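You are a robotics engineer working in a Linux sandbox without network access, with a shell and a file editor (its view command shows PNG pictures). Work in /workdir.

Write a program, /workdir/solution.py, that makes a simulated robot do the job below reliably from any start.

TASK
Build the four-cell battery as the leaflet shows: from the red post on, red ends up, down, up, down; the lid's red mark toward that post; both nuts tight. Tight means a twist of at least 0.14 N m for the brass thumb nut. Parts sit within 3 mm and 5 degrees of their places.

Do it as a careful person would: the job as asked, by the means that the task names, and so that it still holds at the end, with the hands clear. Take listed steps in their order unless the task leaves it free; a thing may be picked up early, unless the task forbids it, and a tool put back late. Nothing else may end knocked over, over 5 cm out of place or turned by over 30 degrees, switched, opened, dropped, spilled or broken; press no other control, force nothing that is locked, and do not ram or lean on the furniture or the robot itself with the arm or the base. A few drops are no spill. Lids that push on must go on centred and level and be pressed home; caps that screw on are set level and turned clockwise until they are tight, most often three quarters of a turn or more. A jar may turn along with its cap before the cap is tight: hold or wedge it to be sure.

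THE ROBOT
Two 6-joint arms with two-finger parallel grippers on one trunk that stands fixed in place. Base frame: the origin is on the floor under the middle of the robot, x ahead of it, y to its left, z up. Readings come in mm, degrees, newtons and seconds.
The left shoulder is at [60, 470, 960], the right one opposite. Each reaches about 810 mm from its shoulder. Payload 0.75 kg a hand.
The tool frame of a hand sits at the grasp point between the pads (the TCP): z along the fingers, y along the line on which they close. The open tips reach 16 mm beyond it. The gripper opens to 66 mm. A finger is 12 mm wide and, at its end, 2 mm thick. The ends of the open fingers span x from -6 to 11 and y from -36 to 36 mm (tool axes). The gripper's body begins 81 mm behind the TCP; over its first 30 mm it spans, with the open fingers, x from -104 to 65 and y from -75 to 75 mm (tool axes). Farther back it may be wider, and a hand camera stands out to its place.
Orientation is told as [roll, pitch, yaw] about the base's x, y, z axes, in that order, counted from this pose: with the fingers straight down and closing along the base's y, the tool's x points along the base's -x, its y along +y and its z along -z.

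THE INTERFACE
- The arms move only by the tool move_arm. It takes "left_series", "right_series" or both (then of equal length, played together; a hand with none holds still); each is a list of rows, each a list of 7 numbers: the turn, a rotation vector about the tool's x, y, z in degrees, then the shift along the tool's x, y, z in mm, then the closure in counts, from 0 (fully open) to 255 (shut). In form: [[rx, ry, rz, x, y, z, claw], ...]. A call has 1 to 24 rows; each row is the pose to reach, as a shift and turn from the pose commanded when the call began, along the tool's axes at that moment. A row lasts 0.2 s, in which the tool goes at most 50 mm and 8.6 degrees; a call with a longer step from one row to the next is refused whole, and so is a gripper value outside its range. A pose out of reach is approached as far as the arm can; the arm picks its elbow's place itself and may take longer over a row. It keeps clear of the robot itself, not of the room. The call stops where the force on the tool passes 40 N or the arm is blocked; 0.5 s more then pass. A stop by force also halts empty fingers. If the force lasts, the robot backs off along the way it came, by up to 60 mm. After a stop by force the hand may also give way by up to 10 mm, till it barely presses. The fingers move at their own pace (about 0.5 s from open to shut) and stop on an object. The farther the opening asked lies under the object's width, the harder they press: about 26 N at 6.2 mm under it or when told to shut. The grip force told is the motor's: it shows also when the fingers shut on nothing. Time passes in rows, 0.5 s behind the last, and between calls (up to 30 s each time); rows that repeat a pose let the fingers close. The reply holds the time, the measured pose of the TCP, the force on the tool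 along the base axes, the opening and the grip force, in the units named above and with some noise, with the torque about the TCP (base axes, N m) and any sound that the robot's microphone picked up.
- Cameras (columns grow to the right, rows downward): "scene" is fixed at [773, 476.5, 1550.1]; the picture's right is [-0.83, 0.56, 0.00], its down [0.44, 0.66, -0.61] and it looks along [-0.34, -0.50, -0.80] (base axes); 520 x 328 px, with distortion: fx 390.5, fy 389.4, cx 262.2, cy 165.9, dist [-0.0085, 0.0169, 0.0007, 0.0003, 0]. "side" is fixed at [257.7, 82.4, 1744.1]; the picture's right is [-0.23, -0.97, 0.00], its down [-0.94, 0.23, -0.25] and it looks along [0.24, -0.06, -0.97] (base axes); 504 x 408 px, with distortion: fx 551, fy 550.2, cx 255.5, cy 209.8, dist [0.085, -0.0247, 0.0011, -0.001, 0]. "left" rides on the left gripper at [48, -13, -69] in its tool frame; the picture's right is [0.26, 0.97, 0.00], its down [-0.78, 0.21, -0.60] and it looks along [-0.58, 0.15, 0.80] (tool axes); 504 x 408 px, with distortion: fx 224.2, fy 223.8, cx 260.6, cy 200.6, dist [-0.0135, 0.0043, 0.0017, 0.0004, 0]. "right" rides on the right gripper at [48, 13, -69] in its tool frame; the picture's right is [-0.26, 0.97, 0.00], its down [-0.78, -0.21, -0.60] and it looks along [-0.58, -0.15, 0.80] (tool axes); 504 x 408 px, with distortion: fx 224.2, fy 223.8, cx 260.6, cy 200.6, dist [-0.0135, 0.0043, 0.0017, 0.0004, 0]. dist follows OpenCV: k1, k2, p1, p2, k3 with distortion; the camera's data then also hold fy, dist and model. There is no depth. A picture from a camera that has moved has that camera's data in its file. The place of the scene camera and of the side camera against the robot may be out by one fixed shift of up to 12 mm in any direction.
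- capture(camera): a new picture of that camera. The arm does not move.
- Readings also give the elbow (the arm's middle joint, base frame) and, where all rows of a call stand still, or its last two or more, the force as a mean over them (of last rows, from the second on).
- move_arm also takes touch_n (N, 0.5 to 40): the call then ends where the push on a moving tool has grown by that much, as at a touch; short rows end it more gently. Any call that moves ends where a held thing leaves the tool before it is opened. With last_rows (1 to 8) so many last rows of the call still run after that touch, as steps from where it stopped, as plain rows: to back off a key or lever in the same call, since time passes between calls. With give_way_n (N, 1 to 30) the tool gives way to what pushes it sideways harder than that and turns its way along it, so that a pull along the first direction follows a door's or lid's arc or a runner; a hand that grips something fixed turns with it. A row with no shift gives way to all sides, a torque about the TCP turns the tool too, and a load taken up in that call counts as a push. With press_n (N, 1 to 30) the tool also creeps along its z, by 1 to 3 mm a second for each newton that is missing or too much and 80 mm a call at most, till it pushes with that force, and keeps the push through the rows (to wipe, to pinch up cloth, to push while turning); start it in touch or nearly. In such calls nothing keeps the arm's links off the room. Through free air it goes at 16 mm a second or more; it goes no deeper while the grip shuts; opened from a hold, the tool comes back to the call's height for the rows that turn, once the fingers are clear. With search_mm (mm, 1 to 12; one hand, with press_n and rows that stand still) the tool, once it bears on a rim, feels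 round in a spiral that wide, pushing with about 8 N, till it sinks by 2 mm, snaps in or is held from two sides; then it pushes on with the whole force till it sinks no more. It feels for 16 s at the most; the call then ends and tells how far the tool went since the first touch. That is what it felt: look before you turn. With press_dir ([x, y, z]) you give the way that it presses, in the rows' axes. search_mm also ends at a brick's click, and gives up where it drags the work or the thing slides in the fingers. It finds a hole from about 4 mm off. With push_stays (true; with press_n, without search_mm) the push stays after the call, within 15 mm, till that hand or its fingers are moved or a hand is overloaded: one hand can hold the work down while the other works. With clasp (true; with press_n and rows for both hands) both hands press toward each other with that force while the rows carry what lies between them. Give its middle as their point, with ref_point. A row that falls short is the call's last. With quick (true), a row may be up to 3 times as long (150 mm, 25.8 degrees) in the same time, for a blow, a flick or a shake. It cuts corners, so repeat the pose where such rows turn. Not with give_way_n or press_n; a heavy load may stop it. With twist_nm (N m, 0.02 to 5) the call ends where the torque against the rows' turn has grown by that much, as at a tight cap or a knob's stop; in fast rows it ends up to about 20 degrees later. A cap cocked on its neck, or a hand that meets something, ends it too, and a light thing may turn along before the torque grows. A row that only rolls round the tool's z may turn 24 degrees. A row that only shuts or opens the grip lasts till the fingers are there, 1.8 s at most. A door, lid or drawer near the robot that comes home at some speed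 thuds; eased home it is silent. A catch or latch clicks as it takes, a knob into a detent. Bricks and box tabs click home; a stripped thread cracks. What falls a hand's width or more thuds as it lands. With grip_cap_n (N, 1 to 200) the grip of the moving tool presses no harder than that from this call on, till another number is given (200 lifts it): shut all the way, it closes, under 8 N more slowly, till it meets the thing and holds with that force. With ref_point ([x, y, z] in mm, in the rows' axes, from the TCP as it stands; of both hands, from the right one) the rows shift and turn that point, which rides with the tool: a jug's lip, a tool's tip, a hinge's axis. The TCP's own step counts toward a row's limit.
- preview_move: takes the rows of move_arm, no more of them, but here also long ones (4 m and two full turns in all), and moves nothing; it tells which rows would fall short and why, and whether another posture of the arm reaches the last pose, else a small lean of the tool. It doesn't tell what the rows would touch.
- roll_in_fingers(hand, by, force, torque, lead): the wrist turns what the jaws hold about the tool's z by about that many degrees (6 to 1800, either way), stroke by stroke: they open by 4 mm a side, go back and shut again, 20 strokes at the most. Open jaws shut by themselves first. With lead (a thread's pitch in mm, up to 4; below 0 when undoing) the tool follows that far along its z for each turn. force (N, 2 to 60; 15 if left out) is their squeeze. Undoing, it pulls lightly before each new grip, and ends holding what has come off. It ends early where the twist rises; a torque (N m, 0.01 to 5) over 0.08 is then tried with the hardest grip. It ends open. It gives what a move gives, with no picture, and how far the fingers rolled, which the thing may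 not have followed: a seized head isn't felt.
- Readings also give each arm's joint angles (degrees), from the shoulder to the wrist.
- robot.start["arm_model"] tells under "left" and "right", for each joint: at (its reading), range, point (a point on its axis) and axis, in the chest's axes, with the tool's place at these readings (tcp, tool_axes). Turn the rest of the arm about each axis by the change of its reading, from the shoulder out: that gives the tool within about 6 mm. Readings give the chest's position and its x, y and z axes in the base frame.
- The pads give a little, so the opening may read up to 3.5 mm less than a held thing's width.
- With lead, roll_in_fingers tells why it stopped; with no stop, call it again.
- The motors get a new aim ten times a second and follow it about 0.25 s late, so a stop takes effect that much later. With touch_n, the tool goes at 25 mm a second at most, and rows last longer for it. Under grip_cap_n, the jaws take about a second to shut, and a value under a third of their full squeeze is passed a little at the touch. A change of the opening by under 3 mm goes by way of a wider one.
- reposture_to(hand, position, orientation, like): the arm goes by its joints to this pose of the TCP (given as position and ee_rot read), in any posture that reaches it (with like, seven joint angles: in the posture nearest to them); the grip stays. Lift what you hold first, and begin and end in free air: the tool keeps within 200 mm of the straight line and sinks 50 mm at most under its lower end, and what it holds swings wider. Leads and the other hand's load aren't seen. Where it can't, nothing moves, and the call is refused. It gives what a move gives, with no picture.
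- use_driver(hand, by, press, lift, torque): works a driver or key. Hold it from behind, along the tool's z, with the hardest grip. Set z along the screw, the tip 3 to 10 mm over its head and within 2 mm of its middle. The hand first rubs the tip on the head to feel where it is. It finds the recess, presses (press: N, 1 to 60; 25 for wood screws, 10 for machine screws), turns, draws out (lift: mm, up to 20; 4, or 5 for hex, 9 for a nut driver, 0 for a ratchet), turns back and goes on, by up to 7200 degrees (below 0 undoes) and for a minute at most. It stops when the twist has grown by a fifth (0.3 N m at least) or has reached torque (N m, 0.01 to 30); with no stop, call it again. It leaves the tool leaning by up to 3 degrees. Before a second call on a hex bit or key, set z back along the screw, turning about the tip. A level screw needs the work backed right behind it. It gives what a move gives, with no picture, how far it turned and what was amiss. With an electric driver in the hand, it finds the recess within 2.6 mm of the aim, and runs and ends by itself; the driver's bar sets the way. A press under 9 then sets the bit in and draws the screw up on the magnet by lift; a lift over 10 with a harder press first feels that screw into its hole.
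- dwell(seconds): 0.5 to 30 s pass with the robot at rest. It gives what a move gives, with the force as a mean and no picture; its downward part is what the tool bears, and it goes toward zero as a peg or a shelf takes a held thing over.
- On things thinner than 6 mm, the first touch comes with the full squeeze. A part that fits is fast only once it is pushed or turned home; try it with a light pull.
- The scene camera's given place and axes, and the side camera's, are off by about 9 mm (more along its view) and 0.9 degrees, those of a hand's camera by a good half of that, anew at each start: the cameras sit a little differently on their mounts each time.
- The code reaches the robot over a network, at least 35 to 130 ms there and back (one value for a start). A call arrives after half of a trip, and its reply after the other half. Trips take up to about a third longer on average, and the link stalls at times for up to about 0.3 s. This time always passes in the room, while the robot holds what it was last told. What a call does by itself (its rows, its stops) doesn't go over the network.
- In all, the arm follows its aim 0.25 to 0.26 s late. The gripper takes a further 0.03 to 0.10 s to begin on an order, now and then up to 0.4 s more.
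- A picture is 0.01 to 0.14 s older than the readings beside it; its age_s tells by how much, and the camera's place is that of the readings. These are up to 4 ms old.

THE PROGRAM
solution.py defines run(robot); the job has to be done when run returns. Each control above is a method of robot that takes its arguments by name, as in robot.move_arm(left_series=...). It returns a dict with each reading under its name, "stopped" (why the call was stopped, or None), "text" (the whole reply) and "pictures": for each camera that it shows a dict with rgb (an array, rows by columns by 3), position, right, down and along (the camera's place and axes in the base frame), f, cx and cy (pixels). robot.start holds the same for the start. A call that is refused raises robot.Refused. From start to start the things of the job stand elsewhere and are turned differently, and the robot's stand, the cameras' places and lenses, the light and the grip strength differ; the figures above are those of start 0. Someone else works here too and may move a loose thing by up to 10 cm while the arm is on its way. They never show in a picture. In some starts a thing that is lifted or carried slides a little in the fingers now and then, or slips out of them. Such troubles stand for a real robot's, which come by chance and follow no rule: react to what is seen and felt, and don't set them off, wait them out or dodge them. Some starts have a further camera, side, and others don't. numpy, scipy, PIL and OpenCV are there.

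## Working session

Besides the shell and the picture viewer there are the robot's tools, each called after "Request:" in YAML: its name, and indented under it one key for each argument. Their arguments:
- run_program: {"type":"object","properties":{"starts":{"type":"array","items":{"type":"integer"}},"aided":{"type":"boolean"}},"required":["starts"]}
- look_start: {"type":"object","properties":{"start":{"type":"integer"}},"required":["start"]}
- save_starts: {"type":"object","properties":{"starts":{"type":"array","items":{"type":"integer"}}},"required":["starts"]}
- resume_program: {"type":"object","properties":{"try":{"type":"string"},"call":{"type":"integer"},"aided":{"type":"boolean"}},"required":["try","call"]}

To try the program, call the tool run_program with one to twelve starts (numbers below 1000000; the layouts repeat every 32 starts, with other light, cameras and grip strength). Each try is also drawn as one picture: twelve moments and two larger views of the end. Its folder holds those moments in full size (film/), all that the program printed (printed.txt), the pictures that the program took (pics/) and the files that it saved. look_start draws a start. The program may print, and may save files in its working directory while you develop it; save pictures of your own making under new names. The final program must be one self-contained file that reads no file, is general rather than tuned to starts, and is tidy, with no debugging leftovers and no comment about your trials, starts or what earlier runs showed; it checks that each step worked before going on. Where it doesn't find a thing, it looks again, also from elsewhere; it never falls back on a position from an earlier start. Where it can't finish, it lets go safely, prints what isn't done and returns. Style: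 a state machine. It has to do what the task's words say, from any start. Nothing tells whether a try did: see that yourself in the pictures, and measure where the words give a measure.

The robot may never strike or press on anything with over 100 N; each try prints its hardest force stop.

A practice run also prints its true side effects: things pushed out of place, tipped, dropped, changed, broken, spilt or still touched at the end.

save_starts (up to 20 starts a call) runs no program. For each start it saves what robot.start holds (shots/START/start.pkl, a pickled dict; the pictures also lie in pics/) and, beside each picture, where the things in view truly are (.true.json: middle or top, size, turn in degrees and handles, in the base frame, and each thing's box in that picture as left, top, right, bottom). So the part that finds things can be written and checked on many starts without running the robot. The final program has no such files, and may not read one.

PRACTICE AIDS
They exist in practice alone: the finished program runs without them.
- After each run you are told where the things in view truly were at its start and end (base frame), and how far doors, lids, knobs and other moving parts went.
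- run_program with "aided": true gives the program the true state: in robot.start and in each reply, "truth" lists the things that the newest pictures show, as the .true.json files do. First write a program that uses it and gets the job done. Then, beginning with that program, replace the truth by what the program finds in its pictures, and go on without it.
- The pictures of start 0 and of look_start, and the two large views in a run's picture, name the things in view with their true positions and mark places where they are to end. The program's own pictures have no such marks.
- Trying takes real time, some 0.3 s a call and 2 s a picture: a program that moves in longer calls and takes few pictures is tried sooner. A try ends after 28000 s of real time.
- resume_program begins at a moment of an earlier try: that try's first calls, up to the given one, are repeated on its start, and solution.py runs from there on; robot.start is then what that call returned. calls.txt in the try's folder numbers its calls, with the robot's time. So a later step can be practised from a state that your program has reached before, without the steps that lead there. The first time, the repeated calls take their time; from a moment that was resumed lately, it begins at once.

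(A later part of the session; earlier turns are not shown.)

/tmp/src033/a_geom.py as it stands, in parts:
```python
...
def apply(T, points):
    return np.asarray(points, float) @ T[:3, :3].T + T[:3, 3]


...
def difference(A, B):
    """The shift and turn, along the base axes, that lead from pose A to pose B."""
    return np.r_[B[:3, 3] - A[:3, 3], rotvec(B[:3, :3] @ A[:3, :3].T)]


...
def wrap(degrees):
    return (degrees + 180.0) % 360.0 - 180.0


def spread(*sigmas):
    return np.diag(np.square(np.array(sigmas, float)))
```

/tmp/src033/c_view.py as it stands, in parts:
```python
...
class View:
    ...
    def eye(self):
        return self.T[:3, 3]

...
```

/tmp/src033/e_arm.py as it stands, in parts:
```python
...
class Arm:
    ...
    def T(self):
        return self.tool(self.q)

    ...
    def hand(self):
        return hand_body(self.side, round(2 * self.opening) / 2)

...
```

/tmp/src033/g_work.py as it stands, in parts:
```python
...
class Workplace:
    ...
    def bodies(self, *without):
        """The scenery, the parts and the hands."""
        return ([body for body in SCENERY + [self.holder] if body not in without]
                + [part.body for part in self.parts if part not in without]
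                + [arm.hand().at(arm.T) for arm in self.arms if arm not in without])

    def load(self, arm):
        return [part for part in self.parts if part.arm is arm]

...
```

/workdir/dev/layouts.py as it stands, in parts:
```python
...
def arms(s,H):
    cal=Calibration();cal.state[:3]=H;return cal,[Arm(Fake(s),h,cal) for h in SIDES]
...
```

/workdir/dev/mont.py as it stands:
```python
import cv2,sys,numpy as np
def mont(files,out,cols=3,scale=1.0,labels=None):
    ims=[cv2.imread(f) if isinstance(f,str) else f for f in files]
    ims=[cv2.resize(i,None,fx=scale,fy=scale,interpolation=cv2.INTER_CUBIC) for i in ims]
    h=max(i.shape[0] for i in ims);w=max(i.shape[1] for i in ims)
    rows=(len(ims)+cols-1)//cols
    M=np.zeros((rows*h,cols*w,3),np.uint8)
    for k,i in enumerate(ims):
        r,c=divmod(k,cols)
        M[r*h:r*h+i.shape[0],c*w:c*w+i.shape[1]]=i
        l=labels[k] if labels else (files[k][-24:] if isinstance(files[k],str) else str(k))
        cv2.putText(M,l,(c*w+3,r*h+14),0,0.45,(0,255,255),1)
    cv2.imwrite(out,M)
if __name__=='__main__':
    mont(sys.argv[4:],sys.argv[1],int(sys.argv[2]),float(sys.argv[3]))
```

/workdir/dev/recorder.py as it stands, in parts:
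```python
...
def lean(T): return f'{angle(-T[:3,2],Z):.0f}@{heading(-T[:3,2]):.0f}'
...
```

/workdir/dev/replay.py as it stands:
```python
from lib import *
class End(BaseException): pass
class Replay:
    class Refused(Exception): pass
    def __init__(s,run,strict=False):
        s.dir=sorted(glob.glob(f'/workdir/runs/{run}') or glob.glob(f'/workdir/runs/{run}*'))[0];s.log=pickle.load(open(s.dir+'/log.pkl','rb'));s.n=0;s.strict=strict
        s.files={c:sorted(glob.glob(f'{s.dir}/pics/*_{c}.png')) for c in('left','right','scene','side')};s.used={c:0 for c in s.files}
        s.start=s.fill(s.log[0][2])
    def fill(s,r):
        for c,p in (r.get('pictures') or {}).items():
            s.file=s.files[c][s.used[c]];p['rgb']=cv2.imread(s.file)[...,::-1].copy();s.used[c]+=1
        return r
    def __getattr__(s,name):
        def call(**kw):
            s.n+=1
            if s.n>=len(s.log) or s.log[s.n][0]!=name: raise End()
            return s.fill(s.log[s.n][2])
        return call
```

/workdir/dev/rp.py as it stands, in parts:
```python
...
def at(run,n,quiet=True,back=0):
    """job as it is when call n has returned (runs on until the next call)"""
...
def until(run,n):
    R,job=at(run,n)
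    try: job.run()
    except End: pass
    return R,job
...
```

```bash
cd /workdir/dev; export OMP_NUM_THREADS=1; cat ../src/a_geom.py | sed -n 1,93p; cat > s2.py <<'E'
from rp import *
for a in sys.argv[1:]:
    run,n=a.split(':');n=int(n)
    k0=Workplace.look;rec=[]
    def look(self,arm,afresh=False):
        T0=arm.T;v=k0(self,arm,afresh);rec.append((self.robot.n,difference(T0,arm.T).round(1).tolist(),arm.T[:3,3].round().tolist(),lib.lean(arm.T)));return v
    Workplace.look=look
    R,job=until(run,n);Workplace.look=k0;W=job.work
    pr(a);[pr('  ',r) for r in rec]
    arm=W.arms[0] if 'left_series' in R.log[n][1] else W.arms[1]
    tips=np.concatenate([s.points if hasattr(s,'points') else s.corners for s in arm.hand().solids[:2]]) if 0 else np.array([(x,y,16) for x in(-1.3,8.5) for y in(-arm.opening/2,arm.opening/2)])
    pr('   tips',apply(arm.T,tips).round(1).tolist(),lib.lean(arm.T))
E
python3 s2.py 033_start28:487 033_start3:477 033_start21:474 033_start20:480
```

```text
import copy
import functools
import itertools

import cv2
import numpy as np
from scipy.spatial.transform import Rotation

# ----------------------------------------------------------------------------
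# Poses are 4 x 4 matrices; lengths are in mm and angles in degrees.
# ----------------------------------------------------------------------------
X, Y, Z = np.eye(3)
DOWN = np.diag([-1.0, 1.0, -1.0])
norm = np.linalg.norm
inv = np.linalg.inv


def unit(v):
    v = np.asarray(v, float)
    return v / np.maximum(norm(v, axis=-1, keepdims=True), 1e-12)


def rot(vector):
    return cv2.Rodrigues(np.radians(np.asarray(vector, float)))[0]


def about(axis, degrees):
    """Turns about the x, y or z axis (0, 1 or 2), one for each angle."""
    a = np.radians(degrees)
    i, j = (axis + 1) % 3, (axis + 2) % 3
    R = np.zeros(np.shape(a) + (3, 3))
    R[..., axis, axis], R[..., i, i], R[..., j, j] = 1, np.cos(a), np.cos(a)
    R[..., j, i], R[..., i, j] = np.sin(a), -np.sin(a)
    return R


def rotvec(R):
    return np.degrees(Rotation.from_matrix(R).as_rotvec())


def pose(t=(0, 0, 0), R=np.eye(3)):
    T = np.zeros(np.shape(R)[:-2] + (4, 4))
    T[..., :3, :3], T[..., :3, 3], T[..., 3, 3] = R, t, 1
    return T


def apply(T, points):
    return np.asarray(points, float) @ T[:3, :3].T + T[:3, 3]


def motion(step, pivot):
    """The rigid motion that turns by step[3:] about the pivot and shifts by step[:3]."""
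    R = rot(step[3:])
    return pose(pivot - R @ pivot + step[:3], R)


def turn(vector, pivot):
    return motion(np.r_[0.0, 0.0, 0.0, vector], np.asarray(pivot, float))


def difference(A, B):
    """The shift and turn, along the base axes, that lead from pose A to pose B."""
    return np.r_[B[:3, 3] - A[:3, 3], rotvec(B[:3, :3] @ A[:3, :3].T)]


def blend(A, B, share):
    return motion(difference(A, B) * share, A[:3, 3]) @ A


def angle(a, b):
    return float(np.degrees(np.arccos(np.clip(unit(a) @ unit(b), -1, 1))))


def swing(a, b):
    """The shortest turn that takes direction a to direction b."""
    axis = np.cross(a, b)
    if norm(axis) < 1e-9:
        axis = np.cross(a, [0.3, 0.8, 0.5])
    return rot(unit(axis) * angle(a, b))


def heading(v):
    return float(np.degrees(np.arctan2(v[1], v[0])))


def wrap(degrees):
    return (degrees + 180.0) % 360.0 - 180.0


def spread(*sigmas):
    return np.diag(np.square(np.array(sigmas, float)))


033_start28:487
   (376, [-0.0, -0.2, 0.0, -0.0, 0.0, -0.0], [-24.0, 44.0, 147.0], '35@-145')
   (382, [0.1, -0.0, 0.0, -0.0, -0.0, -0.0], [-13.0, 52.0, 128.0], '35@-145')
   (435, [0.5, -0.0, 0.2, -0.0, -0.1, 0.1], [15.0, 87.0, 143.0], '36@61')
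   (438, [0.4, -0.0, -0.1, -0.0, -0.1, -0.1], [-23.0, 44.0, 141.0], '35@-145')
   (440, [-0.0, -0.1, -0.0, 0.0, 0.0, 0.0], [-14.0, 53.0, 123.0], '35@-145')
   tips [[-17.6, 57.9, 89.4], [19.1, 53.3, 88.9], [-16.7, 65.8, 83.6], [20.0, 61.2, 83.2]] 36@82
033_start3:477
   (392, [-0.2, -0.3, 0.1, 0.0, 0.1, 0.1], [-26.0, 51.0, 145.0], '32@-160')
   (394, [0.1, 0.0, -0.1, 0.0, -0.0, -0.1], [-13.0, 56.0, 128.0], '32@-161')
   (442, [0.8, 0.5, -0.3, 0.2, -0.2, 0.1], [15.0, 86.0, 143.0], '33@61')
   (445, [0.8, -0.2, 0.2, -0.0, -0.3, -0.1], [-23.0, 53.0, 144.0], '33@-160')
   (447, [-0.2, 0.1, 0.1, 0.1, 0.1, 0.0], [-13.0, 56.0, 124.0], '32@-160')
   tips [[-16.0, 52.3, 90.3], [20.7, 58.5, 89.9], [-17.4, 60.4, 85.1], [19.3, 66.6, 84.6]] 33@98
033_start21:474
   (381, [-0.1, 0.4, -0.1, 0.1, -0.0, 0.0], [-29.0, 49.0, 143.0], '38@-160')
   (383, [0.1, 0.0, 0.2, 0.0, 0.0, -0.0], [-17.0, 54.0, 128.0], '37@-160')
   (448, [0.2, 0.5, -0.3, 0.1, -0.1, 0.1], [6.0, 93.0, 141.0], '38@79')
   (451, [0.7, -0.1, 0.1, -0.0, -0.2, -0.2], [-30.0, 52.0, 140.0], '38@-160')
   (453, [-0.1, 0.2, 0.1, 0.0, 0.0, 0.1], [-16.0, 54.0, 123.0], '37@-160')
   tips [[-19.6, 56.5, 88.2], [17.2, 50.6, 87.6], [-18.4, 64.1, 82.2], [18.3, 58.2, 81.5]] 38@80
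033_start20:480
   (373, [0.1, -0.5, -0.6, -0.2, -0.1, 0.2], [11.0, 28.0, 138.0], '42@-70')
   (378, [-0.2, -0.0, 0.0, 0.0, 0.0, -0.1], [7.0, 42.0, 126.0], '42@-70')
   (437, [0.4, -0.2, 0.3, -0.1, -0.2, 0.1], [-35.0, 69.0, 139.0], '43@165')
   (440, [0.3, -0.2, -0.1, -0.2, -0.1, -0.0], [14.0, 27.0, 137.0], '42@-70')
   (445, [0.1, -0.0, 0.0, -0.0, -0.0, -0.1], [7.0, 42.0, 121.0], '42@-70')
   tips [[1.3, 40.2, 90.5], [10.4, 76.1, 89.9], [-5.7, 41.9, 83.8], [3.4, 77.7, 83.2]] 43@165
```

```bash
cd /workdir; cat src/f_plan.py
```

```text
# ----------------------------------------------------------------------------
# Planning: how to hold a part, where two hands meet, and the ways between.
# ----------------------------------------------------------------------------
BACK_OFF = 45.0
TAKE_GAP, LEAVE_GAP = 12.0, 7.0
WAY_MARGIN = 16.0
CHANCE = np.random.default_rng(0)


def backed(tool, distance=BACK_OFF):
    return tool @ pose(-distance * Z)


def raised(T, height):
    return pose(height * Z) @ T


def alike(a, b, within=21):
    """Whether two tool poses pinch much the same spot from much the same side."""
    return norm(apply(a, PINCH) - apply(b, PINCH)) + 40 * norm(a[:3, :3] - b[:3, :3]) < within


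def crowding(gap, least):
    """The cost of passing this close to something."""
    return 3.0 * np.exp(-(gap - least) / 1.5) if gap > least else np.inf


class Site:
    """A pose of a part at which a hand is to take or leave it, with what stands about and the tool poses to shun."""

    def __init__(self, kind, T, obstacles, gap, rise, least, shunned=()):
        self.kind, self.T, self.rise, self.least, self.shunned = kind, T, rise, least, shunned
        self.opening = kind.width + gap
        self.obstacles, self.itself = Cluster(obstacles), Cluster([kind.body.at(T)])

    def strains(self, arm, grips):
        """For each grip and each like turn of the part: the tool's pose and the arm's strain."""
        tools = self.T @ self.kind.turns @ grips[:, None]
        stations = (tools, raised(tools, self.rise), backed(tools))
        return tools, np.max([strain(arm.joints(T)) for T in stations], axis=0)

    def cost(self, arm, tool):
        hand = hand_cluster(arm.side, self.opening)
        cost = crowding(hand.clearance(tool, self.obstacles, 8), self.least)
        if cost < np.inf and hand.clearance(tool, self.itself, 2) > 1:
            others = (backed(tool, 15), backed(tool, 30), backed(tool), raised(tool, self.rise / 2))
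            gap = min([hand.clearance(T, self.obstacles, 8) for T in others]
                      + [hand_cluster(arm.side, self.kind.width).clearance(tool, self.obstacles, 8)])
            return max(cost, crowding(gap, self.least)) + 2.5 * sum(alike(tool, T, 30) for T in self.shunned)
        return np.inf

    def best(self, arm, grip, bound=np.inf):
        """The cost and the tool's pose of the best way to be here with this grip."""
        tools, strains = (a[0] for a in self.strains(arm, grip[None]))
        best = (np.inf, None)
        for k in np.argsort(strains):
            if strains[k] >= min(best[0], bound):
                break
            cost = strains[k] + self.cost(arm, tools[k])
            if cost < best[0]:
                best = (cost, tools[k])
        return best


def ranked(arm, sites, count):
    """The best unlike grips that suit all the sites, as (cost, grip, the tool's pose at the first site)."""
    kind = sites[0].kind
    bounds = kind.flaws + sum(site.strains(arm, kind.grips)[1].min(1) for site in sites)
    found = []
    for k in np.argsort(bounds):
        grip, limit = kind.grips[k], found[-1][0] if len(found) == count else 20.0
        if bounds[k] >= limit:
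            break
        limit = min([limit] + [option[0] - 0.1 for option in found if alike(option[1], grip)])
        cost, tools = kind.flaws[k], []
        for site in sites:
            if max(cost, bounds[k]) < limit:
                extra, tool = site.best(arm, grip, limit - cost)
                cost, tools = cost + extra, tools + [tool]
        if len(tools) == len(sites) and cost < limit:
            found = [option for option in found if not alike(option[1], grip)] + [(cost, grip, tools[0])]
            found = sorted(found, key=lambda option: option[0])[:count]
    return found


ATTITUDES = Rotation.random(1500, random_state=1).as_matrix()


def meeting(kind, giver, given, taker, taken, obstacles):
    """Where the giver best holds out a part for the taker: (cost, the giver's pose, the taker's grip)."""
    holding = hand_cluster(giver.side, kind.width + LEAVE_GAP)
    taking = hand_cluster(taker.side, kind.width + TAKE_GAP)
    spots = np.array([(x, y, z) for x in (-50, -90) for y in (-130, 0, 130) for z in (80, 120, 170)], float)
    risks = (spots[:, 2] - 80) / 60 + (-50 - spots[:, 0]) / 30
    parts = pose(spots[:, None], np.broadcast_to(ATTITUDES, (len(spots), *ATTITUDES.shape)))
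    costs = risks[:, None] + np.maximum(*(strain(giver.joints(T)) for T in (parts @ given, backed(parts @ given))))
    parts, costs = parts[costs < 5], costs[costs < 5]
    best = (np.inf, None, None)
    for grip in kind.turns[::4 if kind.round else 1] @ taken:
        ways = [inv(backed(given, a)) @ backed(grip, b) for a, b in ((0, 0), (0, 20), (20, 0))]
        apart = crowding(min(taking.clearance(T, holding, 14) for T in ways) / 2, 2.5)
        if apart == np.inf:
            continue
        totals = apart + costs + np.maximum(*(strain(taker.joints(T)) for T in (parts @ grip, backed(parts @ grip))))
        for k in np.argsort(totals)[:60]:
            if totals[k] >= best[0]:
                break
            tests = [(holding, parts[k] @ given), (taking, parts[k] @ grip), (kind.cluster, parts[k]),
                     (holding, backed(parts[k] @ given)), (taking, backed(parts[k] @ grip))]
            if all(cluster.clearance(T, obstacles, WAY_MARGIN) >= WAY_MARGIN for cluster, T in tests):
                best = (totals[k], parts[k] @ given, grip)
    return best


def resting_spots(kind, obstacles):
    """Poses in which a part would lie flat and free, on the board or on the table before it."""
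    things, spots = Cluster([body for body in obstacles if body not in (TABLE, BOARD)] + [FRAME]), []
    for x, y, tilt in itertools.product((-107, -62, -25, 20), range(-245, 246, 35), kind.tilts):
        low, high = (-125, -89) if x < -85 else (-82, 62)
        for yaw in range(0, 360, 360 if kind.round and tilt != 90 else 30):
            T = settled(kind, about(2, yaw) @ about(0, tilt), np.array([x, y, 0.0]), np.array([x, y, 500.0]))
            points = apply(T, kind.body.points)
            if low < points[:, 0].min() and points[:, 0].max() < high and np.abs(points[:, 1]).max() < 288:
                spots += [T] if kind.cluster.clearance(T, things, 18) >= 18 else []
    return spots


class Course:
    """The ways to bring a part to a site: in one hand, passed to the other and perhaps back, or laid down between."""

    PASSING = 3.0

    def __init__(self, arms, leave, obstacles):
        self.arms, self.leave, self.kind = arms, leave, leave.kind
        self.bodies, self.obstacles = obstacles, Cluster(obstacles)
        self.finals = {arm: ranked(arm, [leave], 6) for arm in arms}

    def onward(self, arm, grip, passes, bound=np.inf):
        """The cost from this grip on, and the next passing as (the giver's pose, the taker's grip)."""
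        taker = self.arms[arm is self.arms[0]]
        best = (self.leave.best(arm, grip, bound)[0], None)
        options = [option[:2] for option in self.finals[taker]] if passes else []
        if passes > 1:
            between = np.argsort(self.kind.flaws + CHANCE.uniform(0, 3, len(self.kind.flaws)))
            options += [(None, self.kind.grips[k]) for k in between[:24]]
        for rest, taken in options:
            if rest is None and best[0] < np.inf:
                break
            if self.PASSING + (rest or 0) + 1 < min(best[0], bound):
                cost, held_out, taken = meeting(self.kind, arm, grip, taker, taken, self.obstacles)
                if cost < np.inf:
                    cost += self.PASSING + (self.onward(taker, taken, 1)[0] if rest is None else rest)
                    best = min(best, (cost, (held_out, taken)), key=lambda option: option[0])
        return best

    def resting(self, arm, grip):
        """Where best to lay the part down from this grip, to take it anew: (cost, the tool's pose)."""
        kind, best = self.kind, (np.inf, None)
        spots = resting_spots(kind, self.bodies)
        strains = np.array([strain(arm.joints(T @ kind.turns[::4 if kind.round else 1] @ grip)).min() for T in spots])
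        risks, tried = np.array([1.5 * (T[0, 3] < -85) + 4.0 * (T[2, 3] > 20) for T in spots]), 0
        for k in np.argsort(strains + risks + CHANCE.uniform(0, 2, len(spots)))[:np.isfinite(strains).sum()]:
            site = Site(kind, spots[k], self.bodies, TAKE_GAP, 25, 0.3)
            cost, tool = site.best(arm, grip, 6.0)
            if tool is not None:
                tried += 1
                onward = [option[0] for taker in self.arms for option in ranked(taker, [site, self.leave], 1)]
                cost += risks[k] + min(onward, default=20.0)
                best = min(best, (cost, tool), key=lambda option: option[0])
            if best[0] < 3 + tried / 3 or tried > 30:
                break
        return best

    def takings(self, take):
        return sorted(((option, arm) for arm in self.arms for option in ranked(arm, [take], 10)),
                      key=lambda pair: pair[0][0])

    def start(self, take):
        """The arm that best takes the part up and its tool's pose there, or None."""
        best = (np.inf, None)
        for arm in self.arms:
            for cost, _, tool in ranked(arm, [take, self.leave], 1) if self.finals[arm] else []:
                best = min(best, (cost, (arm, tool)), key=lambda option: option[0])
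        least = min([option[0] for options in self.finals.values() for option in options], default=np.inf)
        if least + self.PASSING + 1 < best[0]:
            options = self.takings(take)
            for passes in (1, 2):
                for (cost, grip, tool), arm in options:
                    if cost + least + passes * self.PASSING + 2 < best[0] and (passes == 1 or best[1] is None):
                        cost += self.onward(arm, grip, passes, best[0] - cost)[0]
                        best = min(best, (cost, (arm, tool)), key=lambda option: option[0])
        return best[1] or self.start_to_rest(take)

    def start_to_rest(self, take):
        """The same for a part that is to be laid down elsewhere first."""
        best = (np.inf, None)
        for (cost, grip, tool), arm in self.takings(take)[:6]:
            if best[0] > 20:
                best = min(best, (cost + self.resting(arm, grip)[0], (arm, tool)), key=lambda option: option[0])
        return best[1]


def span(arm, a, b):
    """About how far the hand's outer points travel between two postures."""
    step = difference(forward(arm.side, a), forward(arm.side, b))
    return norm(step[:3]) + 2.0 * norm(step[3:]) + 0.5 * np.abs(b - a).max()


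class Router:
    """Ways on which a hand with its load keeps clear of the obstacles, and above whatever lies about."""

    SHIFTS = [(0, 0, 0), (0, 0, 18), (-18, 0, 8), (18, 0, 8), (0, 18, 8), (0, -18, 8), (0, 0, 40), (-25, 0, 30),
              (0, 0, 75), (-35, 0, 75), (-20, 0, 120), (-70, 0, 180)]
    LOWEST = 34.0

    def __init__(self, arm, load, obstacles):
        self.arm, self.load, self.obstacles = arm, Cluster(load), Cluster(obstacles)

    def gap(self, q):
        return self.load.clearance(self.arm.tool(q), self.obstacles, WAY_MARGIN + min(stand_room(q), 0))

    def free(self, q):
        return apply(self.arm.tool(q), self.load.points)[:, 2].min() > self.LOWEST and self.gap(q) > WAY_MARGIN - 1.5

    def moved(self, q, shift):
        return np.clip(self.arm.joints(pose(shift) @ self.arm.tool(q)), JOINT_LOW, JOINT_HIGH) if any(shift) else q

    def between(self, a, b, step):
        return (a + (b - a) * share for share in np.linspace(0, 1, int(span(self.arm, a, b) / step) + 2)[1:])

    def exits(self, q):
        """Free postures, the nearest first, to which the way from q gets no tighter than it is there."""
        room, back = min(self.gap(q), 12.0) - 1.0, -self.arm.tool(q)[:3, 2]
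        for shift in sorted(self.SHIFTS + [25 * back, 60 * back], key=norm):
            out = self.moved(q, shift)
            if self.free(out) and all(self.gap(step) > room for step in self.between(q, out, 10)):
                yield out

    def way(self, start, goal):
        """The postures at the corners of a way, or None if there is none."""
        outs, ins = list(self.exits(start)), list(self.exits(goal))
        ways = [[start, a, b, goal] for a in outs for b in ins]
        ways += [[start, a, self.moved((a + b) / 2, shift), b, goal]
                 for a in outs[::4] for b in ins[::4] for shift in self.SHIFTS[-4:] + [(-160, 0, 100)]]
        for way in sorted(ways, key=lambda way: sum(span(self.arm, a, b) for a, b in zip(way, way[1:]))):
            if all(self.free(q) for a, b in zip(way[1:], way[2:-1]) for q in self.between(a, b, 14)):
                return way
        return None


def paced(arm, way, pace):
    """Rows along a way: they gather speed, and slow down toward each corner."""
    rows = []
    for a, b in zip(way, way[1:]):
        if a is not b:
            count = int(span(arm, a, b) / pace) + 3
            share = np.arange(1, count + 1) / count
            rows += list(a + (b - a) * (0.5 * share + 0.25 * (1 - np.cos(np.pi * share)))[:, None])
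    return rows


def vantages(arm, target, distance, elevation, azimuth):
    """Costs and tool poses from which the hand's camera has the target in the clear, the best first."""
    grid = np.meshgrid(np.arange(0, 360, 15), np.arange(15, 86, 10), np.arange(0, 360, 20), (1.0, 1.25, 1.6))
    around, up, roll, stretch = (a.ravel() for a in grid)
    looking = about(2, around) @ about(1, -90 - up) @ about(2, roll)
    eyes = target - looking[..., 2] * (distance * stretch)[:, None]
    tools = pose(eyes, looking @ about(0, -24)) @ inv(arm.calibration.mount(arm.side))
    q = arm.joints(tools)
    costs = strain(q) + ((up - elevation) / 20) ** 2 + 3 * (stretch - 1) + np.abs(q - arm.q).max(1) / 200
    costs += (wrap(around - azimuth) / 45) ** 2
    order = np.argsort(costs)[:np.isfinite(costs).sum()]
    return zip(costs[order], tools[order])
```

```bash
cd /workdir; cat src/f_spot.py; cat dev/mkcp.py dev/cp.py dev/ed.py
```

```text
# ----------------------------------------------------------------------------
# Finding: a picture is redrawn as from above and searched for a thing's top
# view; each sighting is then fitted, and judged against the picture itself.
# ----------------------------------------------------------------------------
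GRAIN = 2.0


def lattice(x, y, z):
    xs, ys = np.meshgrid(np.arange(x[0], x[1] + 0.1, GRAIN), np.arange(y[0], y[1] + 0.1, GRAIN), indexing="ij")
    return np.dstack([xs, ys, np.full_like(xs, z)])


class Pattern:
    """The tints that a thing shows from high above on a plain ground, in each of its looks and attitudes."""

    def __init__(self, looks, attitudes, level):
        self.attitudes, self.level, self.templates = [], level, []
        eye = np.array([0.0, 0.0, 3000.0])
        for look, R in itertools.product(looks, attitudes):
            reach = GRAIN * np.ceil((np.abs(look.points @ R.T).max(0) + 7) / GRAIN)
            points = lattice((-reach[0], reach[0]), (-reach[1], reach[1]), 0.0)
            colour = trace([look.at(pose(R=R)), TABLE.at(pose(-50 * Z))], eye, unit(points - eye).reshape(-1, 3))[1]
            self.templates.append(cv2.GaussianBlur(tint(colour).reshape(points.shape), (0, 0), 0.8))
            self.attitudes.append(R)

    def sightings(self, view, area, hiders, count):
        """The poses in the area, the likeliest first, at which the picture seems to have the thing."""
        points = lattice(*area, self.level)
        uv = view.project(points)
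        depth = trace(hiders, view.eye, unit(points - view.eye).reshape(-1, 3))[0].reshape(points.shape[:2])
        shown = view.within(uv) & (depth > norm(points - view.eye, axis=-1))
        if not shown.any():
            return []
        tints, scores, found = sample(view.tints, uv), [], []
        tints[~shown] = np.median(tints[shown], axis=0)
        for template in self.templates:
            across, along = (size // 2 for size in template.shape[:2])
            padded = cv2.copyMakeBorder(tints, across, across, along, along, cv2.BORDER_REPLICATE)
            scores.append(cv2.matchTemplate(padded, template, cv2.TM_CCOEFF_NORMED))
        best, score = np.argmax(scores, axis=0), np.max(scores, axis=0) * shown
        for _ in range(count):
            peak = np.unravel_index(score.argmax(), score.shape)
            if score[peak] > 0.3:
                found.append(pose(points[peak], self.attitudes[best[peak]]))
            score[norm(points - points[peak], axis=-1) < 16] = 0
        return found


BENCH_PATTERN = Pattern([Body(FRAME.solids + HOLDER.solids)], about(2, np.arange(-20, 21, 5)), 10.0)
PATTERNS = {CELL: Pattern(CELL.looks, about(2, np.arange(0, 360, 10)) @ about(0, 90), 10.0),
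            LID: Pattern(LID.looks, about(2, np.arange(0, 360, 5)), 12.0),
            SPACER: Pattern(SPACER.looks, about(2, np.arange(0, 180, 5)), 5.0),
            NUT: Pattern(NUT.looks, [np.eye(3), *about(2, np.arange(0, 360, 30)) @ about(0, 90)], 4.0)}
LEAST_MERIT = {CELL: 1.27, LID: 1.15, SPACER: 1.15, NUT: 0.9}
PARTS_AREA = ((-150, 190), (-420, 340))


def settled(kind, R, place, eye):
    """The pose in this attitude, on the ray through a place, at which the part lies on the board or the table."""
    ray, lowest = (place - eye) / (place - eye)[2], (kind.body.points @ R[2]).min()
    on_board, on_table = (pose(place + ray * (ground - lowest - place[2]), R) for ground in (0.0, TABLE_TOP))
    return on_board if (BOARD.planes[0] @ (*on_board[:2, 3], -1, 1)).max() < 0 else on_table


def levelled(kind, T, eye):
    """The part's pose laid flat on the ground, if that is about how it lies."""
    axis, points = T[:3, 2], kind.body.points
    level = np.sign(axis[2]) * Z if abs(axis[2]) > 0.7 else axis * (1, 1, 0)
    flat = settled(kind, swing(axis, level) @ T[:3, :3], T[:3, 3], eye)
    return flat if np.abs(apply(flat, points) - apply(T, points))[:, 2].max() < 2.5 else T


def overlap(a, b):
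    """Whether two bodies cover much the same ground."""
    outlines = [cv2.convexHull(apply(body.T, body.points)[:, :2].astype(np.float32)) for body in (a, b)]
    return cv2.intersectConvexConvex(*outlines)[0] > 0.15 * min(map(cv2.contourArea, outlines))


def likeness(view, body, others):
    """How the picture correlates with what the body adds to the scene, or None if it shows too little of it."""
    uv, scale = view.project(apply(body.T, body.points)), view.focal[0] / norm(body.place - view.eye)
    within = view.within(uv).mean()
    if within < 0.6:
        return None
    step = max(1, round(scale))
    low, high = np.maximum(uv.min(0) - 4 * scale - 1, 0), np.minimum(uv.max(0) + 4 * scale + 1, view.size - 1)
    grid = np.dstack(np.meshgrid(*(np.arange(int(a), b, step) for a, b in zip(low, high))))
    (depth, colour, _), (behind, ground, owner) = (
        [a.reshape(*grid.shape[:2], -1) for a in view.trace(bodies, grid.reshape(-1, 2))]
        for bodies in ([body], view.hands + others))
    shown = depth < behind + 3
    if within * shown.sum() <= 0.6 * np.isfinite(depth).sum():
        return None
    width = 2 * round(3 * scale / step) + 1
    near = cv2.dilate(shown.astype(np.uint8), np.ones((width, width))) > 0
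    near &= (shown | ~np.isin(owner, range(len(view.hands))))[..., 0]
    bare, drawn = (cv2.GaussianBlur(tint(a), (0, 0), 0.8 / step)[near] for a in (ground, np.where(shown, colour, ground)))
    bare, drawn, seen = ((a - a.mean(0)).ravel() for a in (bare, drawn, sample(view.tints, grid[near])))
    drawn, seen = (a - bare * (a @ bare) / (bare @ bare + 0.002 * len(bare)) for a in (drawn, seen))
    return float(unit(drawn) @ unit(seen) * np.clip((drawn @ seen) / (drawn @ drawn + 1e-9) / 0.55, 0, 1))


def fitted(kind, T, view, others, covariance):
    """The best fit of a part to a picture in any of its looks, and that look."""
    fits = [(view.fit([look.at(T)], others, T[:3, 3], covariance), look) for look in kind.looks]
    return max(fits, key=lambda pair: pair[0].share)


def appraise(kind, T, views, others, covariance):
    """Fit a part's pose to pictures: how well those that show it bear it out (None if none does), and the pose."""
    merits = []
    for view in views:
        fit, look = fitted(kind, T, view, others + view.hands, covariance)
        if fit.share > 0.25:
            T, covariance = fit.move @ T, fit.covariance + spread(2.5, 2.5, 2, 0.5, 0.5, 0.5)
        like = likeness(view, look.at(T), others)
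        merits += [] if like is None else [like + 0.7 * fit.share]
    return (np.mean(merits) if merits else None), T


def nut_guesses(place, eye, others):
    """Poses in which a nut may lie here, each with the doubt about its tilt and a handicap."""
    props = Cluster([body for body in others if body not in (TABLE, BOARD)] + [FRAME])
    at_edge = abs((BOARD.planes[0, 2:] @ (*place, 1)).max()) < 18
    tilts = [(0, 1, 0.0), (180, 1, 0.0), (90, 9, 0.03)]
    if at_edge or NUT.cluster.clearance(pose(place), props, 5) < 5:
        tilts += [(22, 9, 0.05), (50, 9, 0.05), (155, 9, 0.12)]
    return [(settled(NUT, about(2, azimuth) @ about(1, tilt), place, eye), doubt, handicap)
            for tilt, doubt, handicap in tilts for azimuth in range(0, 360, 45 if tilt % 180 else 360)]


def lying_doubt(place, eye, tilt):
    """The covariance of a lying part's pose, as first seen from the eye."""
    ray = np.r_[(place - eye) / (place - eye)[2], 0, 0, 0]
    return spread(2.5, 2.5, 0.5, tilt, tilt, max(tilt, 4)) + 2.5 ** 2 * np.outer(ray, ray)


"""mkcp.py RUN 'scripts' : replay to the end (or call n) and make dev/_cp2.py"""
from replay import *
import builtins,base64;pr=builtins.print
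for f in ['recorder']+sys.argv[2].split(): exec(open(f'dev/{f}.py').read())
cp=checkpoint;checkpoint=lambda *a:None
i0=Workplace.__init__
def init(s,r):
    global WW;WW=s;i0(s,r)
Workplace.__init__=init
R=Replay(sys.argv[1]);print=lambda *a,**k:None
if len(sys.argv)>3: R.log=R.log[:int(sys.argv[3])+1]
try: main(R)
except (End,Trouble): pass
os.chdir('/tmp');cp(WW,'x');pr('calls',len(R.log)-1)
open('/workdir/dev/_cp2.py','w').write(f"import base64\nCP=_pickle.loads(base64.b64decode({base64.b64encode(open('cp_x.pkl','rb').read())!r}))\n")
import sys,base64,glob
f=glob.glob(f'/workdir/runs/{sys.argv[1]}/cp_{sys.argv[2]}.pkl')[0]
import pickle;print('call',pickle.load(open(f,'rb'))['call'])
open('/workdir/dev/_cp.py','w').write(f"import base64\nCP=_pickle.loads(base64.b64decode({base64.b64encode(open(f,'rb').read())!r}))\n")
def sub(f,a,b,n=1):
    f='/workdir/src/'+f if '/' not in f else f
    s=open(f).read();assert s.count(a)>=1,(f,a);open(f,'w').write(s.replace(a,b) if n==0 else s.replace(a,b,n))
def between(f,a,b,new):
    f='/workdir/src/'+f if '/' not in f else f
    s=open(f).read();i=s.index(a);j=s.index(b,i) if b else len(s);open(f,'w').write(s[:i]+new+s[j:])
```

```bash
cd /workdir/dev; export OMP_NUM_THREADS=1; cat > s3.py <<'E'
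from lib import *
for run in sys.argv[1:]:
    L=pickle.load(open(f'/workdir/runs/{run}/log.pkl','rb'));print(run)
    out=[];prev=None
    for n,(name,kw,r) in enumerate(L):
        t=r.get('truth') or []
        nuts=sorted([x for x in t if x['name']=='brass thumb nut' and x['centre'][2]>840],key=lambda x:-x['centre'][1])
        h='left' if 'left_series' in kw else 'right'
        if prev is not None and len(prev)==len(nuts) and name=='move_arm' and len(kw[h+'_series'])>6 and 18<r[h+'_opening']<23:
            d=[round(wrap(a['yaw']-b['yaw'])) for a,b in zip(prev,nuts)]
            if nuts and nuts[0]['centre'][2]<851 and abs(np.array(kw[h+'_series'])[-1,:3]).max()>15: out.append(f"{'/'.join(map(str,d))}{'S' if r['stopped'] else ''}")
        if nuts: prev=nuts
    print(' ',' '.join(out))
E
python3 s3.py 033_start8 033_start20 033_start22 033_start30 033_start63 033_start26; grep -A12 -m1 '!!c490' ../runs/033_start28/out.txt | cut -c1-260
```

```text
033_start8
  121 119 118 120 119 51S 8 8 8 1S 1 0S 0/-145 0/-71 0/167 0/166 0/166 0/166 -1/166 0/166 0/165 0/165 0/166 0/166 0/166 0/165 0/10S 0/21 0/3S 0/6 0/0S 0/0S 1/0 0/0S 19/0 0/0S
033_start20
  129 115 123 124 90S 13 3 1 0S 0 1S 0 -37/139 0/-8 0/167 0/166 0/166 -1/167 1/168 0/166 1/167 0/165 0/165 -1/166 0/166 0/166 1/15S 0/15 0/1S 0/1 0/0S 0/1 0/0S 0/-1S 0/1 0/-1S 1/1 0/-1S
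033_start22
  166 167 166 27S 10 3S 14 0S 71/13 0/163 0/164 0/164 1/164 0/166 0/162 0/166 0/165 0/161 0/165 0/160 0/167 0/161 0/45S 0/17 0/1S 0/1 -1/0S 1/2 0/0S 0/1 0/1S 0/1 0/1S 0/1 0/0S 0/1 0/0S 0/0 0/0S 0/-1S 0/0 0/0S 0/1 0/0S 0/0S 1/0 0/0S 0/0 1/0S
033_start30
  120 120 117 120 120 47S 11 4 3 0S 1 0S 0/45 0/167 0/165 0/166 0/166 0/165 0/165 0/165 0/166 0/165 0/166 0/166 0/166 0/12S 1/19 0/0S 0/1 0/0S 2/0S 1/1 0/0S 0/0 0/0S
033_start63
  120 114 117 120 119 50S 9 21 0 0S 1 0S 0/59 0/165 0/165 0/165 0/162 0/165 0/165 0/166 0/166 0/166 0/165 0/166 0/166 0/31S 0/24 0/0S 0/2 0/-1S 0/0S 1/1 -1/-1S 1/0 0/0S
033_start26
  165 165 166 20S 15 4S 26 1S 1 0S 1 0S 0/166 0/166 0/166 0/167 0/166 0/166 0/166 0/166 0/166 0/166 0/166 0/165 1/5S 0/24 1/3S 0/3 0/2S 0/0S 2/1 0/0S 0/0 1/0S
!!c490 screw_down: the fingers closed to 0.0 mm, not on the nut

#recover c490 t1258  
#inspect c494 t1268 nut on the red post L497:0.29 L500:0.47 
!!c500 -> n[-1 61 94]t0y67m1.44 inspect: the nut is not where it was seen

#recover c500 t1287  
#survey c502 t1297  L504:0.78 R507:0.57 R510:0.69 R513:0.00 R515:0.89 R517:0.71 L521:0.62 n[-113 -215 0]t0y-161m1.57 
#inspect c521 t1356 nut on the red post R524:0.98 R526:0.98 -> n[-113 -215 0]t0y101m1.61 
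#take c526 t1375  pick right 40@-30 q90 R530:0.72 f0.54/0.4mm0d R532:0.83 f0.56/0.3mm0d R536:0.83 f0.51/0.5mm0d 
#carry c536 t1400  
#set_in c536 t1400  R540:0.81 f0.59/1.3mm1d L541:0.69 fNO R544:0.74 f0.63/0.4mm0d L545:0.67 f0.38/1.0mm0d 
  LOWER [0.7 -1.2 17.3 -0.2 -0.2 0.0] 41@-121 right q58 11 [0.1 0.3 13.3] 7 [-0.1 1.0 9.1] 6 [0.8 0.1 7.5] 4 [0.2 0.6 5.0]
```

```bash
cd /workdir/dev; export OMP_NUM_THREADS=1; cat replay.py; sed -n 1,232p ../src/c_view.py
```

```text
from lib import *
class End(BaseException): pass
class Replay:
    class Refused(Exception): pass
    def __init__(s,run,strict=False):
        s.dir=sorted(glob.glob(f'/workdir/runs/{run}') or glob.glob(f'/workdir/runs/{run}*'))[0];s.log=pickle.load(open(s.dir+'/log.pkl','rb'));s.n=0;s.strict=strict
        s.files={c:sorted(glob.glob(f'{s.dir}/pics/*_{c}.png')) for c in('left','right','scene','side')};s.used={c:0 for c in s.files}
        s.start=s.fill(s.log[0][2])
    def fill(s,r):
        for c,p in (r.get('pictures') or {}).items():
            s.file=s.files[c][s.used[c]];p['rgb']=cv2.imread(s.file)[...,::-1].copy();s.used[c]+=1
        return r
    def __getattr__(s,name):
        def call(**kw):
            s.n+=1
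            if s.n>=len(s.log) or s.log[s.n][0]!=name: raise End()
            return s.fill(s.log[s.n][2])
        return call
# ----------------------------------------------------------------------------
# Seeing: the edges that a set of bodies would show are matched to a picture.
# ----------------------------------------------------------------------------
def tint(rgb):
    """Colour on a scale where light matters little: logarithmic, with hue stressed."""
    level = np.log(np.asarray(rgb, np.float32) + 14)
    grey = level.mean(-1, keepdims=True)
    return 0.6 * grey + 1.6 * (level - grey)


def sample(image, uv):
    flat = uv.reshape(-1, 2).astype(np.float32)
    padded = np.zeros((-(-len(flat) // 1024) * 1024, 2), np.float32)
    padded[:len(flat)] = flat
    values = cv2.remap(image, padded.reshape(-1, 1024, 2), None, cv2.INTER_LINEAR,
                       borderMode=cv2.BORDER_REPLICATE)
    return values.reshape(len(padded), -1)[:len(flat)].reshape(*uv.shape[:-1], -1)


def agreement(seen, expected):
    """How well a colour step that is seen agrees with the expected one, from 0 to 1."""
    size = np.sqrt((expected ** 2).sum(-1))
    along = np.maximum((seen * expected).sum(-1), 0) / size
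    aligned = along ** 2 / ((seen ** 2).sum(-1) + 1e-4)
    return aligned * along ** 2 / (along ** 2 + (0.05 + 0.22 * size) ** 2)


def trace(bodies, eye, rays):
    """For each ray: the distance, the colour and the index of the body that it meets."""
    depth, owner = np.full(len(rays), np.inf), np.full(len(rays), -1)
    colour = np.tile(np.array(PAINT["floor"], float), (len(rays), 1))
    for index, body in enumerate(bodies):
        R = body.T[:3, :3]
        origin, local = (eye - body.place) @ R, rays @ R
        for solid in body.solids:
            offset = solid.middle - origin
            near = np.flatnonzero(offset @ offset - (local @ offset) ** 2 < solid.reach ** 2)
            if not len(near):
                continue
            distance, normal, gloom = solid.trace(origin, local[near])
            first = distance < depth[near]
            shade = np.where(gloom > 0, gloom, 0.68 + 0.32 * np.maximum(normal @ R[2], 0))
            depth[near[first]], owner[near[first]] = distance[first], index
            colour[near[first]] = solid.colour * shade[first, None]
    return depth, colour, owner


class Edges:
    """Samples of visible edges: place, pixel, normal in the picture, expected colour step."""

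    def __init__(self, points, uv, normal, step):
        self.points, self.uv, self.normal, self.step = points, uv, normal, step

    def __len__(self):
        return len(self.points)

    def __getitem__(self, keep):
        return Edges(self.points[keep], self.uv[keep], self.normal[keep], self.step[keep])


class Fit:
    """A rigid correction, how certain it is, and the share of edges that bear it out."""

    def __init__(self, move, covariance, share, count):
        self.move, self.covariance, self.share, self.count = move, covariance, share, count


class View:
    """A picture with its camera."""

    def __init__(self, picture):
        self.rgb = np.asarray(picture["rgb"], np.float32)
        self.size = np.array(self.rgb.shape[1::-1])
        self.focal = np.array([picture["f"], picture.get("fy", picture["f"])], float)
        self.centre = np.array([picture["cx"], picture["cy"]], float)
        self.dist = np.array(picture.get("dist", np.zeros(5)), float)
        axes = np.array([picture["right"], picture["down"], picture["along"]], float).T
        self.told = pose(picture["position"], Rotation.from_matrix(axes).as_matrix())
        self.T, self.covariance = self.told.copy(), spread(6, 6, 6, 0.6, 0.6, 0.6)
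        self.tints = tint(cv2.GaussianBlur(self.rgb, (0, 0), 0.6))
        self.slopes, self.hands, self.share = {}, [], 0.0

    @property
    def eye(self):
        return self.T[:3, 3]

    def bend(self, xy):
        k1, k2, p1, p2, k3 = self.dist
        x, y = xy[..., 0], xy[..., 1]
        r = np.minimum(x * x + y * y, 4.0)
        gain = 1 + r * (k1 + r * (k2 + r * k3))
        return np.stack([x * gain + 2 * p1 * x * y + p2 * (r + 2 * x * x),
                         y * gain + 2 * p2 * x * y + p1 * (r + 2 * y * y)], -1)

    def project(self, points):
        local = (np.asarray(points, float) - self.eye) @ self.T[:3, :3]
        xy = local[..., :2] / np.maximum(local[..., 2:], 1e-3)
        return np.where(local[..., 2:] > 10, self.bend(xy) * self.focal + self.centre, -1e4)

    def rays(self, uv):
        bent = (np.asarray(uv, float) - self.centre) / self.focal
        xy = bent.copy()
        for _ in range(4):
            xy += bent - self.bend(xy)
        return unit(np.concatenate([xy, np.ones_like(xy[..., :1])], -1)) @ self.T[:3, :3].T

    def on_level(self, uv, height):
        rays = self.rays(uv)
        return self.eye + rays * (height - self.eye[2]) / np.minimum(rays[..., 2:], -1e-3)

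    def within(self, uv, margin=3):
        return ((uv > margin) & (uv < self.size - 1 - margin)).all(-1)

    def trace(self, bodies, uv):
        return trace(bodies, self.eye, self.rays(uv))

    def edges(self, targets, others, spacing=3.0):
        """The edges of the targets that should show, with the other bodies about."""
        points, tangents = [], []
        for body in targets:
            eye = apply(inv(body.T), self.eye)
            for solid in body.solids:
                if solid.edges:
                    p, t = solid.outline(eye)
                    points.append(apply(body.T, p))
                    tangents.append(t @ body.T[:3, :3].T)
        points, tangents = np.vstack(points), np.vstack(tangents)
        uv = self.project(points)
        along = unit(self.project(points + 0.1 * tangents) - uv)
        normal = np.c_[-along[:, 1], along[:, 0]]
        keep = self.within(uv)
        points, uv, normal = points[keep], uv[keep], normal[keep]
        count = len(points)
        if not count:
            return Edges(points, uv, normal, points)
        probes = np.vstack([uv + normal * k for k in (-2.5, -0.4, 0.4, 2.5)])
        depth, colour, owner = (a.reshape(4, count, -1) for a in self.trace(targets + others, probes))
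        distance = norm(points - self.eye, axis=1)[:, None]
        own = (np.abs(depth[1:3] - distance) < 1.5 + 0.012 * distance) & (owner[1:3] < len(targets))
        hidden = (depth < distance - 6) & (owner >= len(targets))
        colour = tint(colour)
        step = colour[2] - colour[1]
        steady = ((colour[3] - colour[0]) * step).sum(1) > 0.3 * (step ** 2).sum(1)
        keep = own.any(0)[:, 0] & ~hidden.any(0)[:, 0] & steady & (norm(step, axis=1) > 0.2)
        edges = Edges(points, uv, normal, step)[keep]
        cells = np.floor(edges.uv / spacing) @ (1, 4096)
        return edges[np.sort(np.unique(cells, return_index=True)[1])]

    def shifts(self, points, pivot):
        """How the points' pixels move with a small shift and turn about the pivot."""
        uv = self.project(points)
        steps = np.eye(6) * 0.05
        return np.stack([self.project(apply(motion(s, pivot), points)) - uv for s in steps], -1) / 0.05

    def support(self, edges, uv, blur):
        """How well the picture shows these edges at each of several sets of pixels."""
        if blur not in self.slopes:
            smooth = cv2.GaussianBlur(self.tints, (0, 0), blur) * (0.31 * np.hypot(blur, 1.2))
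            self.slopes[blur] = [cv2.Sobel(smooth, -1, 1 - k, k) for k in (0, 1)]
        normal = edges.normal.astype(np.float32)
        seen = sum(sample(self.slopes[blur][k], uv) * normal[:, k:k + 1] for k in (0, 1))
        return np.where(self.within(uv, 0), agreement(seen, edges.step.astype(np.float32)), 0.15).mean(-1)

    def search(self, edges, pivot, covariance):
        """The step within the covariance that best lays the edges on the picture."""
        random = np.random.default_rng(len(edges))
        edges = edges[random.permutation(len(edges))[:170]]
        shifts = self.shifts(edges.points, pivot)
        root = np.linalg.cholesky(covariance)
        shifts = (shifts @ root).reshape(-1, 6)
        width = np.sqrt((shifts ** 2).sum(1).mean())
        draws = random.normal(size=(int(np.clip(20 * width ** 2, 200, 2400)), 6)) * 1.15
        draws[0] = 0
        for blur, jitter in ((2.4, 2.6), (2.4, 1.8), (1.2, 1.3), (1.2, 0.8), (1.2, 0.0)):
            uv = edges.uv + (draws @ shifts.T).reshape(len(draws), -1, 2)
            score = self.support(edges, uv, blur) - 0.004 * (draws ** 2).sum(1)
            best = draws[np.argsort(-score)[:24]]
            if not jitter:
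                return root @ best[0]
            metric = shifts.T @ shifts / len(shifts) * 4 / jitter ** 2 + np.eye(6) * 3
            noise = random.normal(size=(12 * len(best), 6)) @ np.linalg.cholesky(inv(metric)).T
            draws = np.vstack([best, np.repeat(best, 12, axis=0) + noise])

    def match(self, edges, reach):
        """For each edge: how far along its normal the picture has it, and how plainly."""
        offsets = np.arange(-reach - 1.5, reach + 1.6, 0.5)
        along = np.c_[edges.normal[:, 1], -edges.normal[:, 0]]
        uv = edges.uv[:, None] + edges.normal[:, None] * offsets[:, None]
        profile = sum(sample(self.rgb, uv + k * along[:, None]) for k in (-1.2, 0, 1.2)) / 3
        after, before = (profile[:, 5:-1] + profile[:, 6:]) / 2, (profile[:, 1:-5] + profile[:, :-6]) / 2
        offsets = offsets[3:-3]
        quality = agreement(tint(after) - tint(before), edges.step[:, None])
        rows = np.arange(len(edges))
        rough = (quality * np.exp(-0.5 * (offsets / reach) ** 2)).argmax(1)
        change = after - before
        sharp = (change * unit(change[rows, rough])[:, None]).sum(-1)
        peak = np.where(np.abs(offsets - offsets[rough, None]) <= 1.5, sharp, -1e9).argmax(1)
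        inner = np.clip(peak, 1, len(offsets) - 2)
        a, b, c = (sharp[rows, inner + k] for k in (-1, 0, 1))
        found = (peak == inner) & (b >= a) & (b >= c)
        between = np.clip(0.5 * (a - c) / np.minimum(a - 2 * b + c, -1e-6), -0.5, 0.5)
        return offsets[inner] + 0.5 * between, quality[rows, inner] * found

    def fit(self, targets, others, pivot, covariance, guess=None):
        """The motion of the targets, expected within the covariance, that the picture shows.

        It is searched for, unless a guess at it is given.
        """
        prior, result = inv(covariance), Fit(np.eye(4), covariance, 0.0, 0)
        step = np.zeros(6) if guess is None else difference(pose(pivot), guess @ pose(pivot))
        for reach in ((0.0, 4.0, 3.0, 2.0) if guess is None else (4.0, 3.0, 2.0)):
            move = motion(step, pivot)
            edges = self.edges([body.at(move @ body.T) for body in targets], others)
            if len(edges) < 8:
                break
            if not reach:
                step = self.search(edges, pivot, covariance)
                continue
            offset, quality = self.match(edges, reach)
            slope = np.einsum("nk,nkj->nj", edges.normal, self.shifts(edges.points, pivot + step[:3]))
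            trust = quality / (0.7 ** 2 * np.clip(len(edges) / 40, 2, 10))
            change = np.zeros(6)
            for scale in (0.5 * reach, 0.35 * reach, 0.25 * reach, 0.25 * reach):
                weight = trust / (1 + ((offset - slope @ change) / scale) ** 2) ** 1.5
                information = slope.T @ (slope * weight[:, None]) + prior
                change = np.linalg.solve(information, slope.T @ (weight * offset) - prior @ step)
            step = np.r_[step[:3] + change[:3], rotvec(rot(change[3:]) @ rot(step[3:]))]
            good = (np.abs(offset - slope @ change) < 1.0) & (quality > 0.2)
            result = Fit(motion(step, pivot), inv(information), good.mean(), int(good.sum()))
        return result
```

```bash
cd /workdir/dev; export OMP_NUM_THREADS=1; cat > s4.py <<'E'
from rp import *
for a in sys.argv[1:]:
    run,n0,n=a.split(':');n=int(n);rec=[]
    def refit_holder(self, view):
        play = spread(0.5, 0.5, 0.01, 0.01, 0.01, 0.25)
        pack = [self.holder] + [part.body for part in self.seated.values()]
        fit = view.fit(pack, self.bodies(self.holder, *self.seated.values()), np.zeros(3), play, np.eye(4))
        rec.append(f'{self.robot.n}:{fit.share:.2f}/{fit.count/max(fit.share,.01):.0f}')
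        if fit.share > 0.4:
            for thing in [self.holder, *self.seated.values()]:
                thing.T = fit.move @ thing.T
    Workplace.refit_holder=refit_holder
    R,job=at(run,n,back=n-int(n0))
    try: job.run()
    except End: pass
    pr(a,*rec)
E
(timeout 550 python3 s4.py 033_start28:490:700 033_start3:400:600 > /tmp/a1.txt &) ; timeout 550 python3 s4.py 033_start20:200:760; sleep 5; cat /tmp/a1.txt
```

```text
033_start20:200:760 158:0.00/0 160:0.59/368 179:0.00/0 185:0.77/182 186:0.69/511 189:0.63/249 190:0.66/465 199:0.68/290 200:0.65/479 214:0.60/136 217:0.71/182 235:0.45/42 241:0.67/209 242:0.69/635 246:0.58/269 247:0.67/588 256:0.66/322 257:0.70/585 274:0.63/139 277:0.70/132 278:0.58/441 280:0.59/133 281:0.63/429 294:0.76/164 295:0.65/328 309:0.45/211 313:0.51/97 314:0.67/453 317:0.00/0 318:0.51/460 332:0.50/14 333:0.54/239 353:0.55/421 356:0.55/680 357:0.73/297 359:0.55/584 360:0.61/168 368:0.55/631 369:0.72/302 437:0.56/813 524:0.69/278 541:0.75/171 543:0.52/157 557:0.12/25 561:0.66/64 564:0.71/38 573:0.62/134 631:0.38/225 711:0.52/281 753:0.67/267 756:0.63/778 758:0.63/781
```

```bash
sleep 60; cat /tmp/a1.txt
```

```text
(no output)
```

```bash
sleep 45; cat /tmp/a1.txt; ps aux | grep s4.py | head -3
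```

```text
033_start28:490:700 435:0.51/415 536:0.00/0 540:0.01/200 541:0.10/234 544:0.04/323 545:0.08/222 555:0.04/391 556:0.07/318
033_start3:400:600 442:0.55/410 531:0.00/0 535:0.03/402 536:0.05/229 538:0.03/317 539:0.08/197 548:0.09/350 549:0.06/268 587:0.05/370 595:0.41/17
agent     8761  0.0  0.0   4320  2640 ?        S    07:05   0:00 grep s4.py
```

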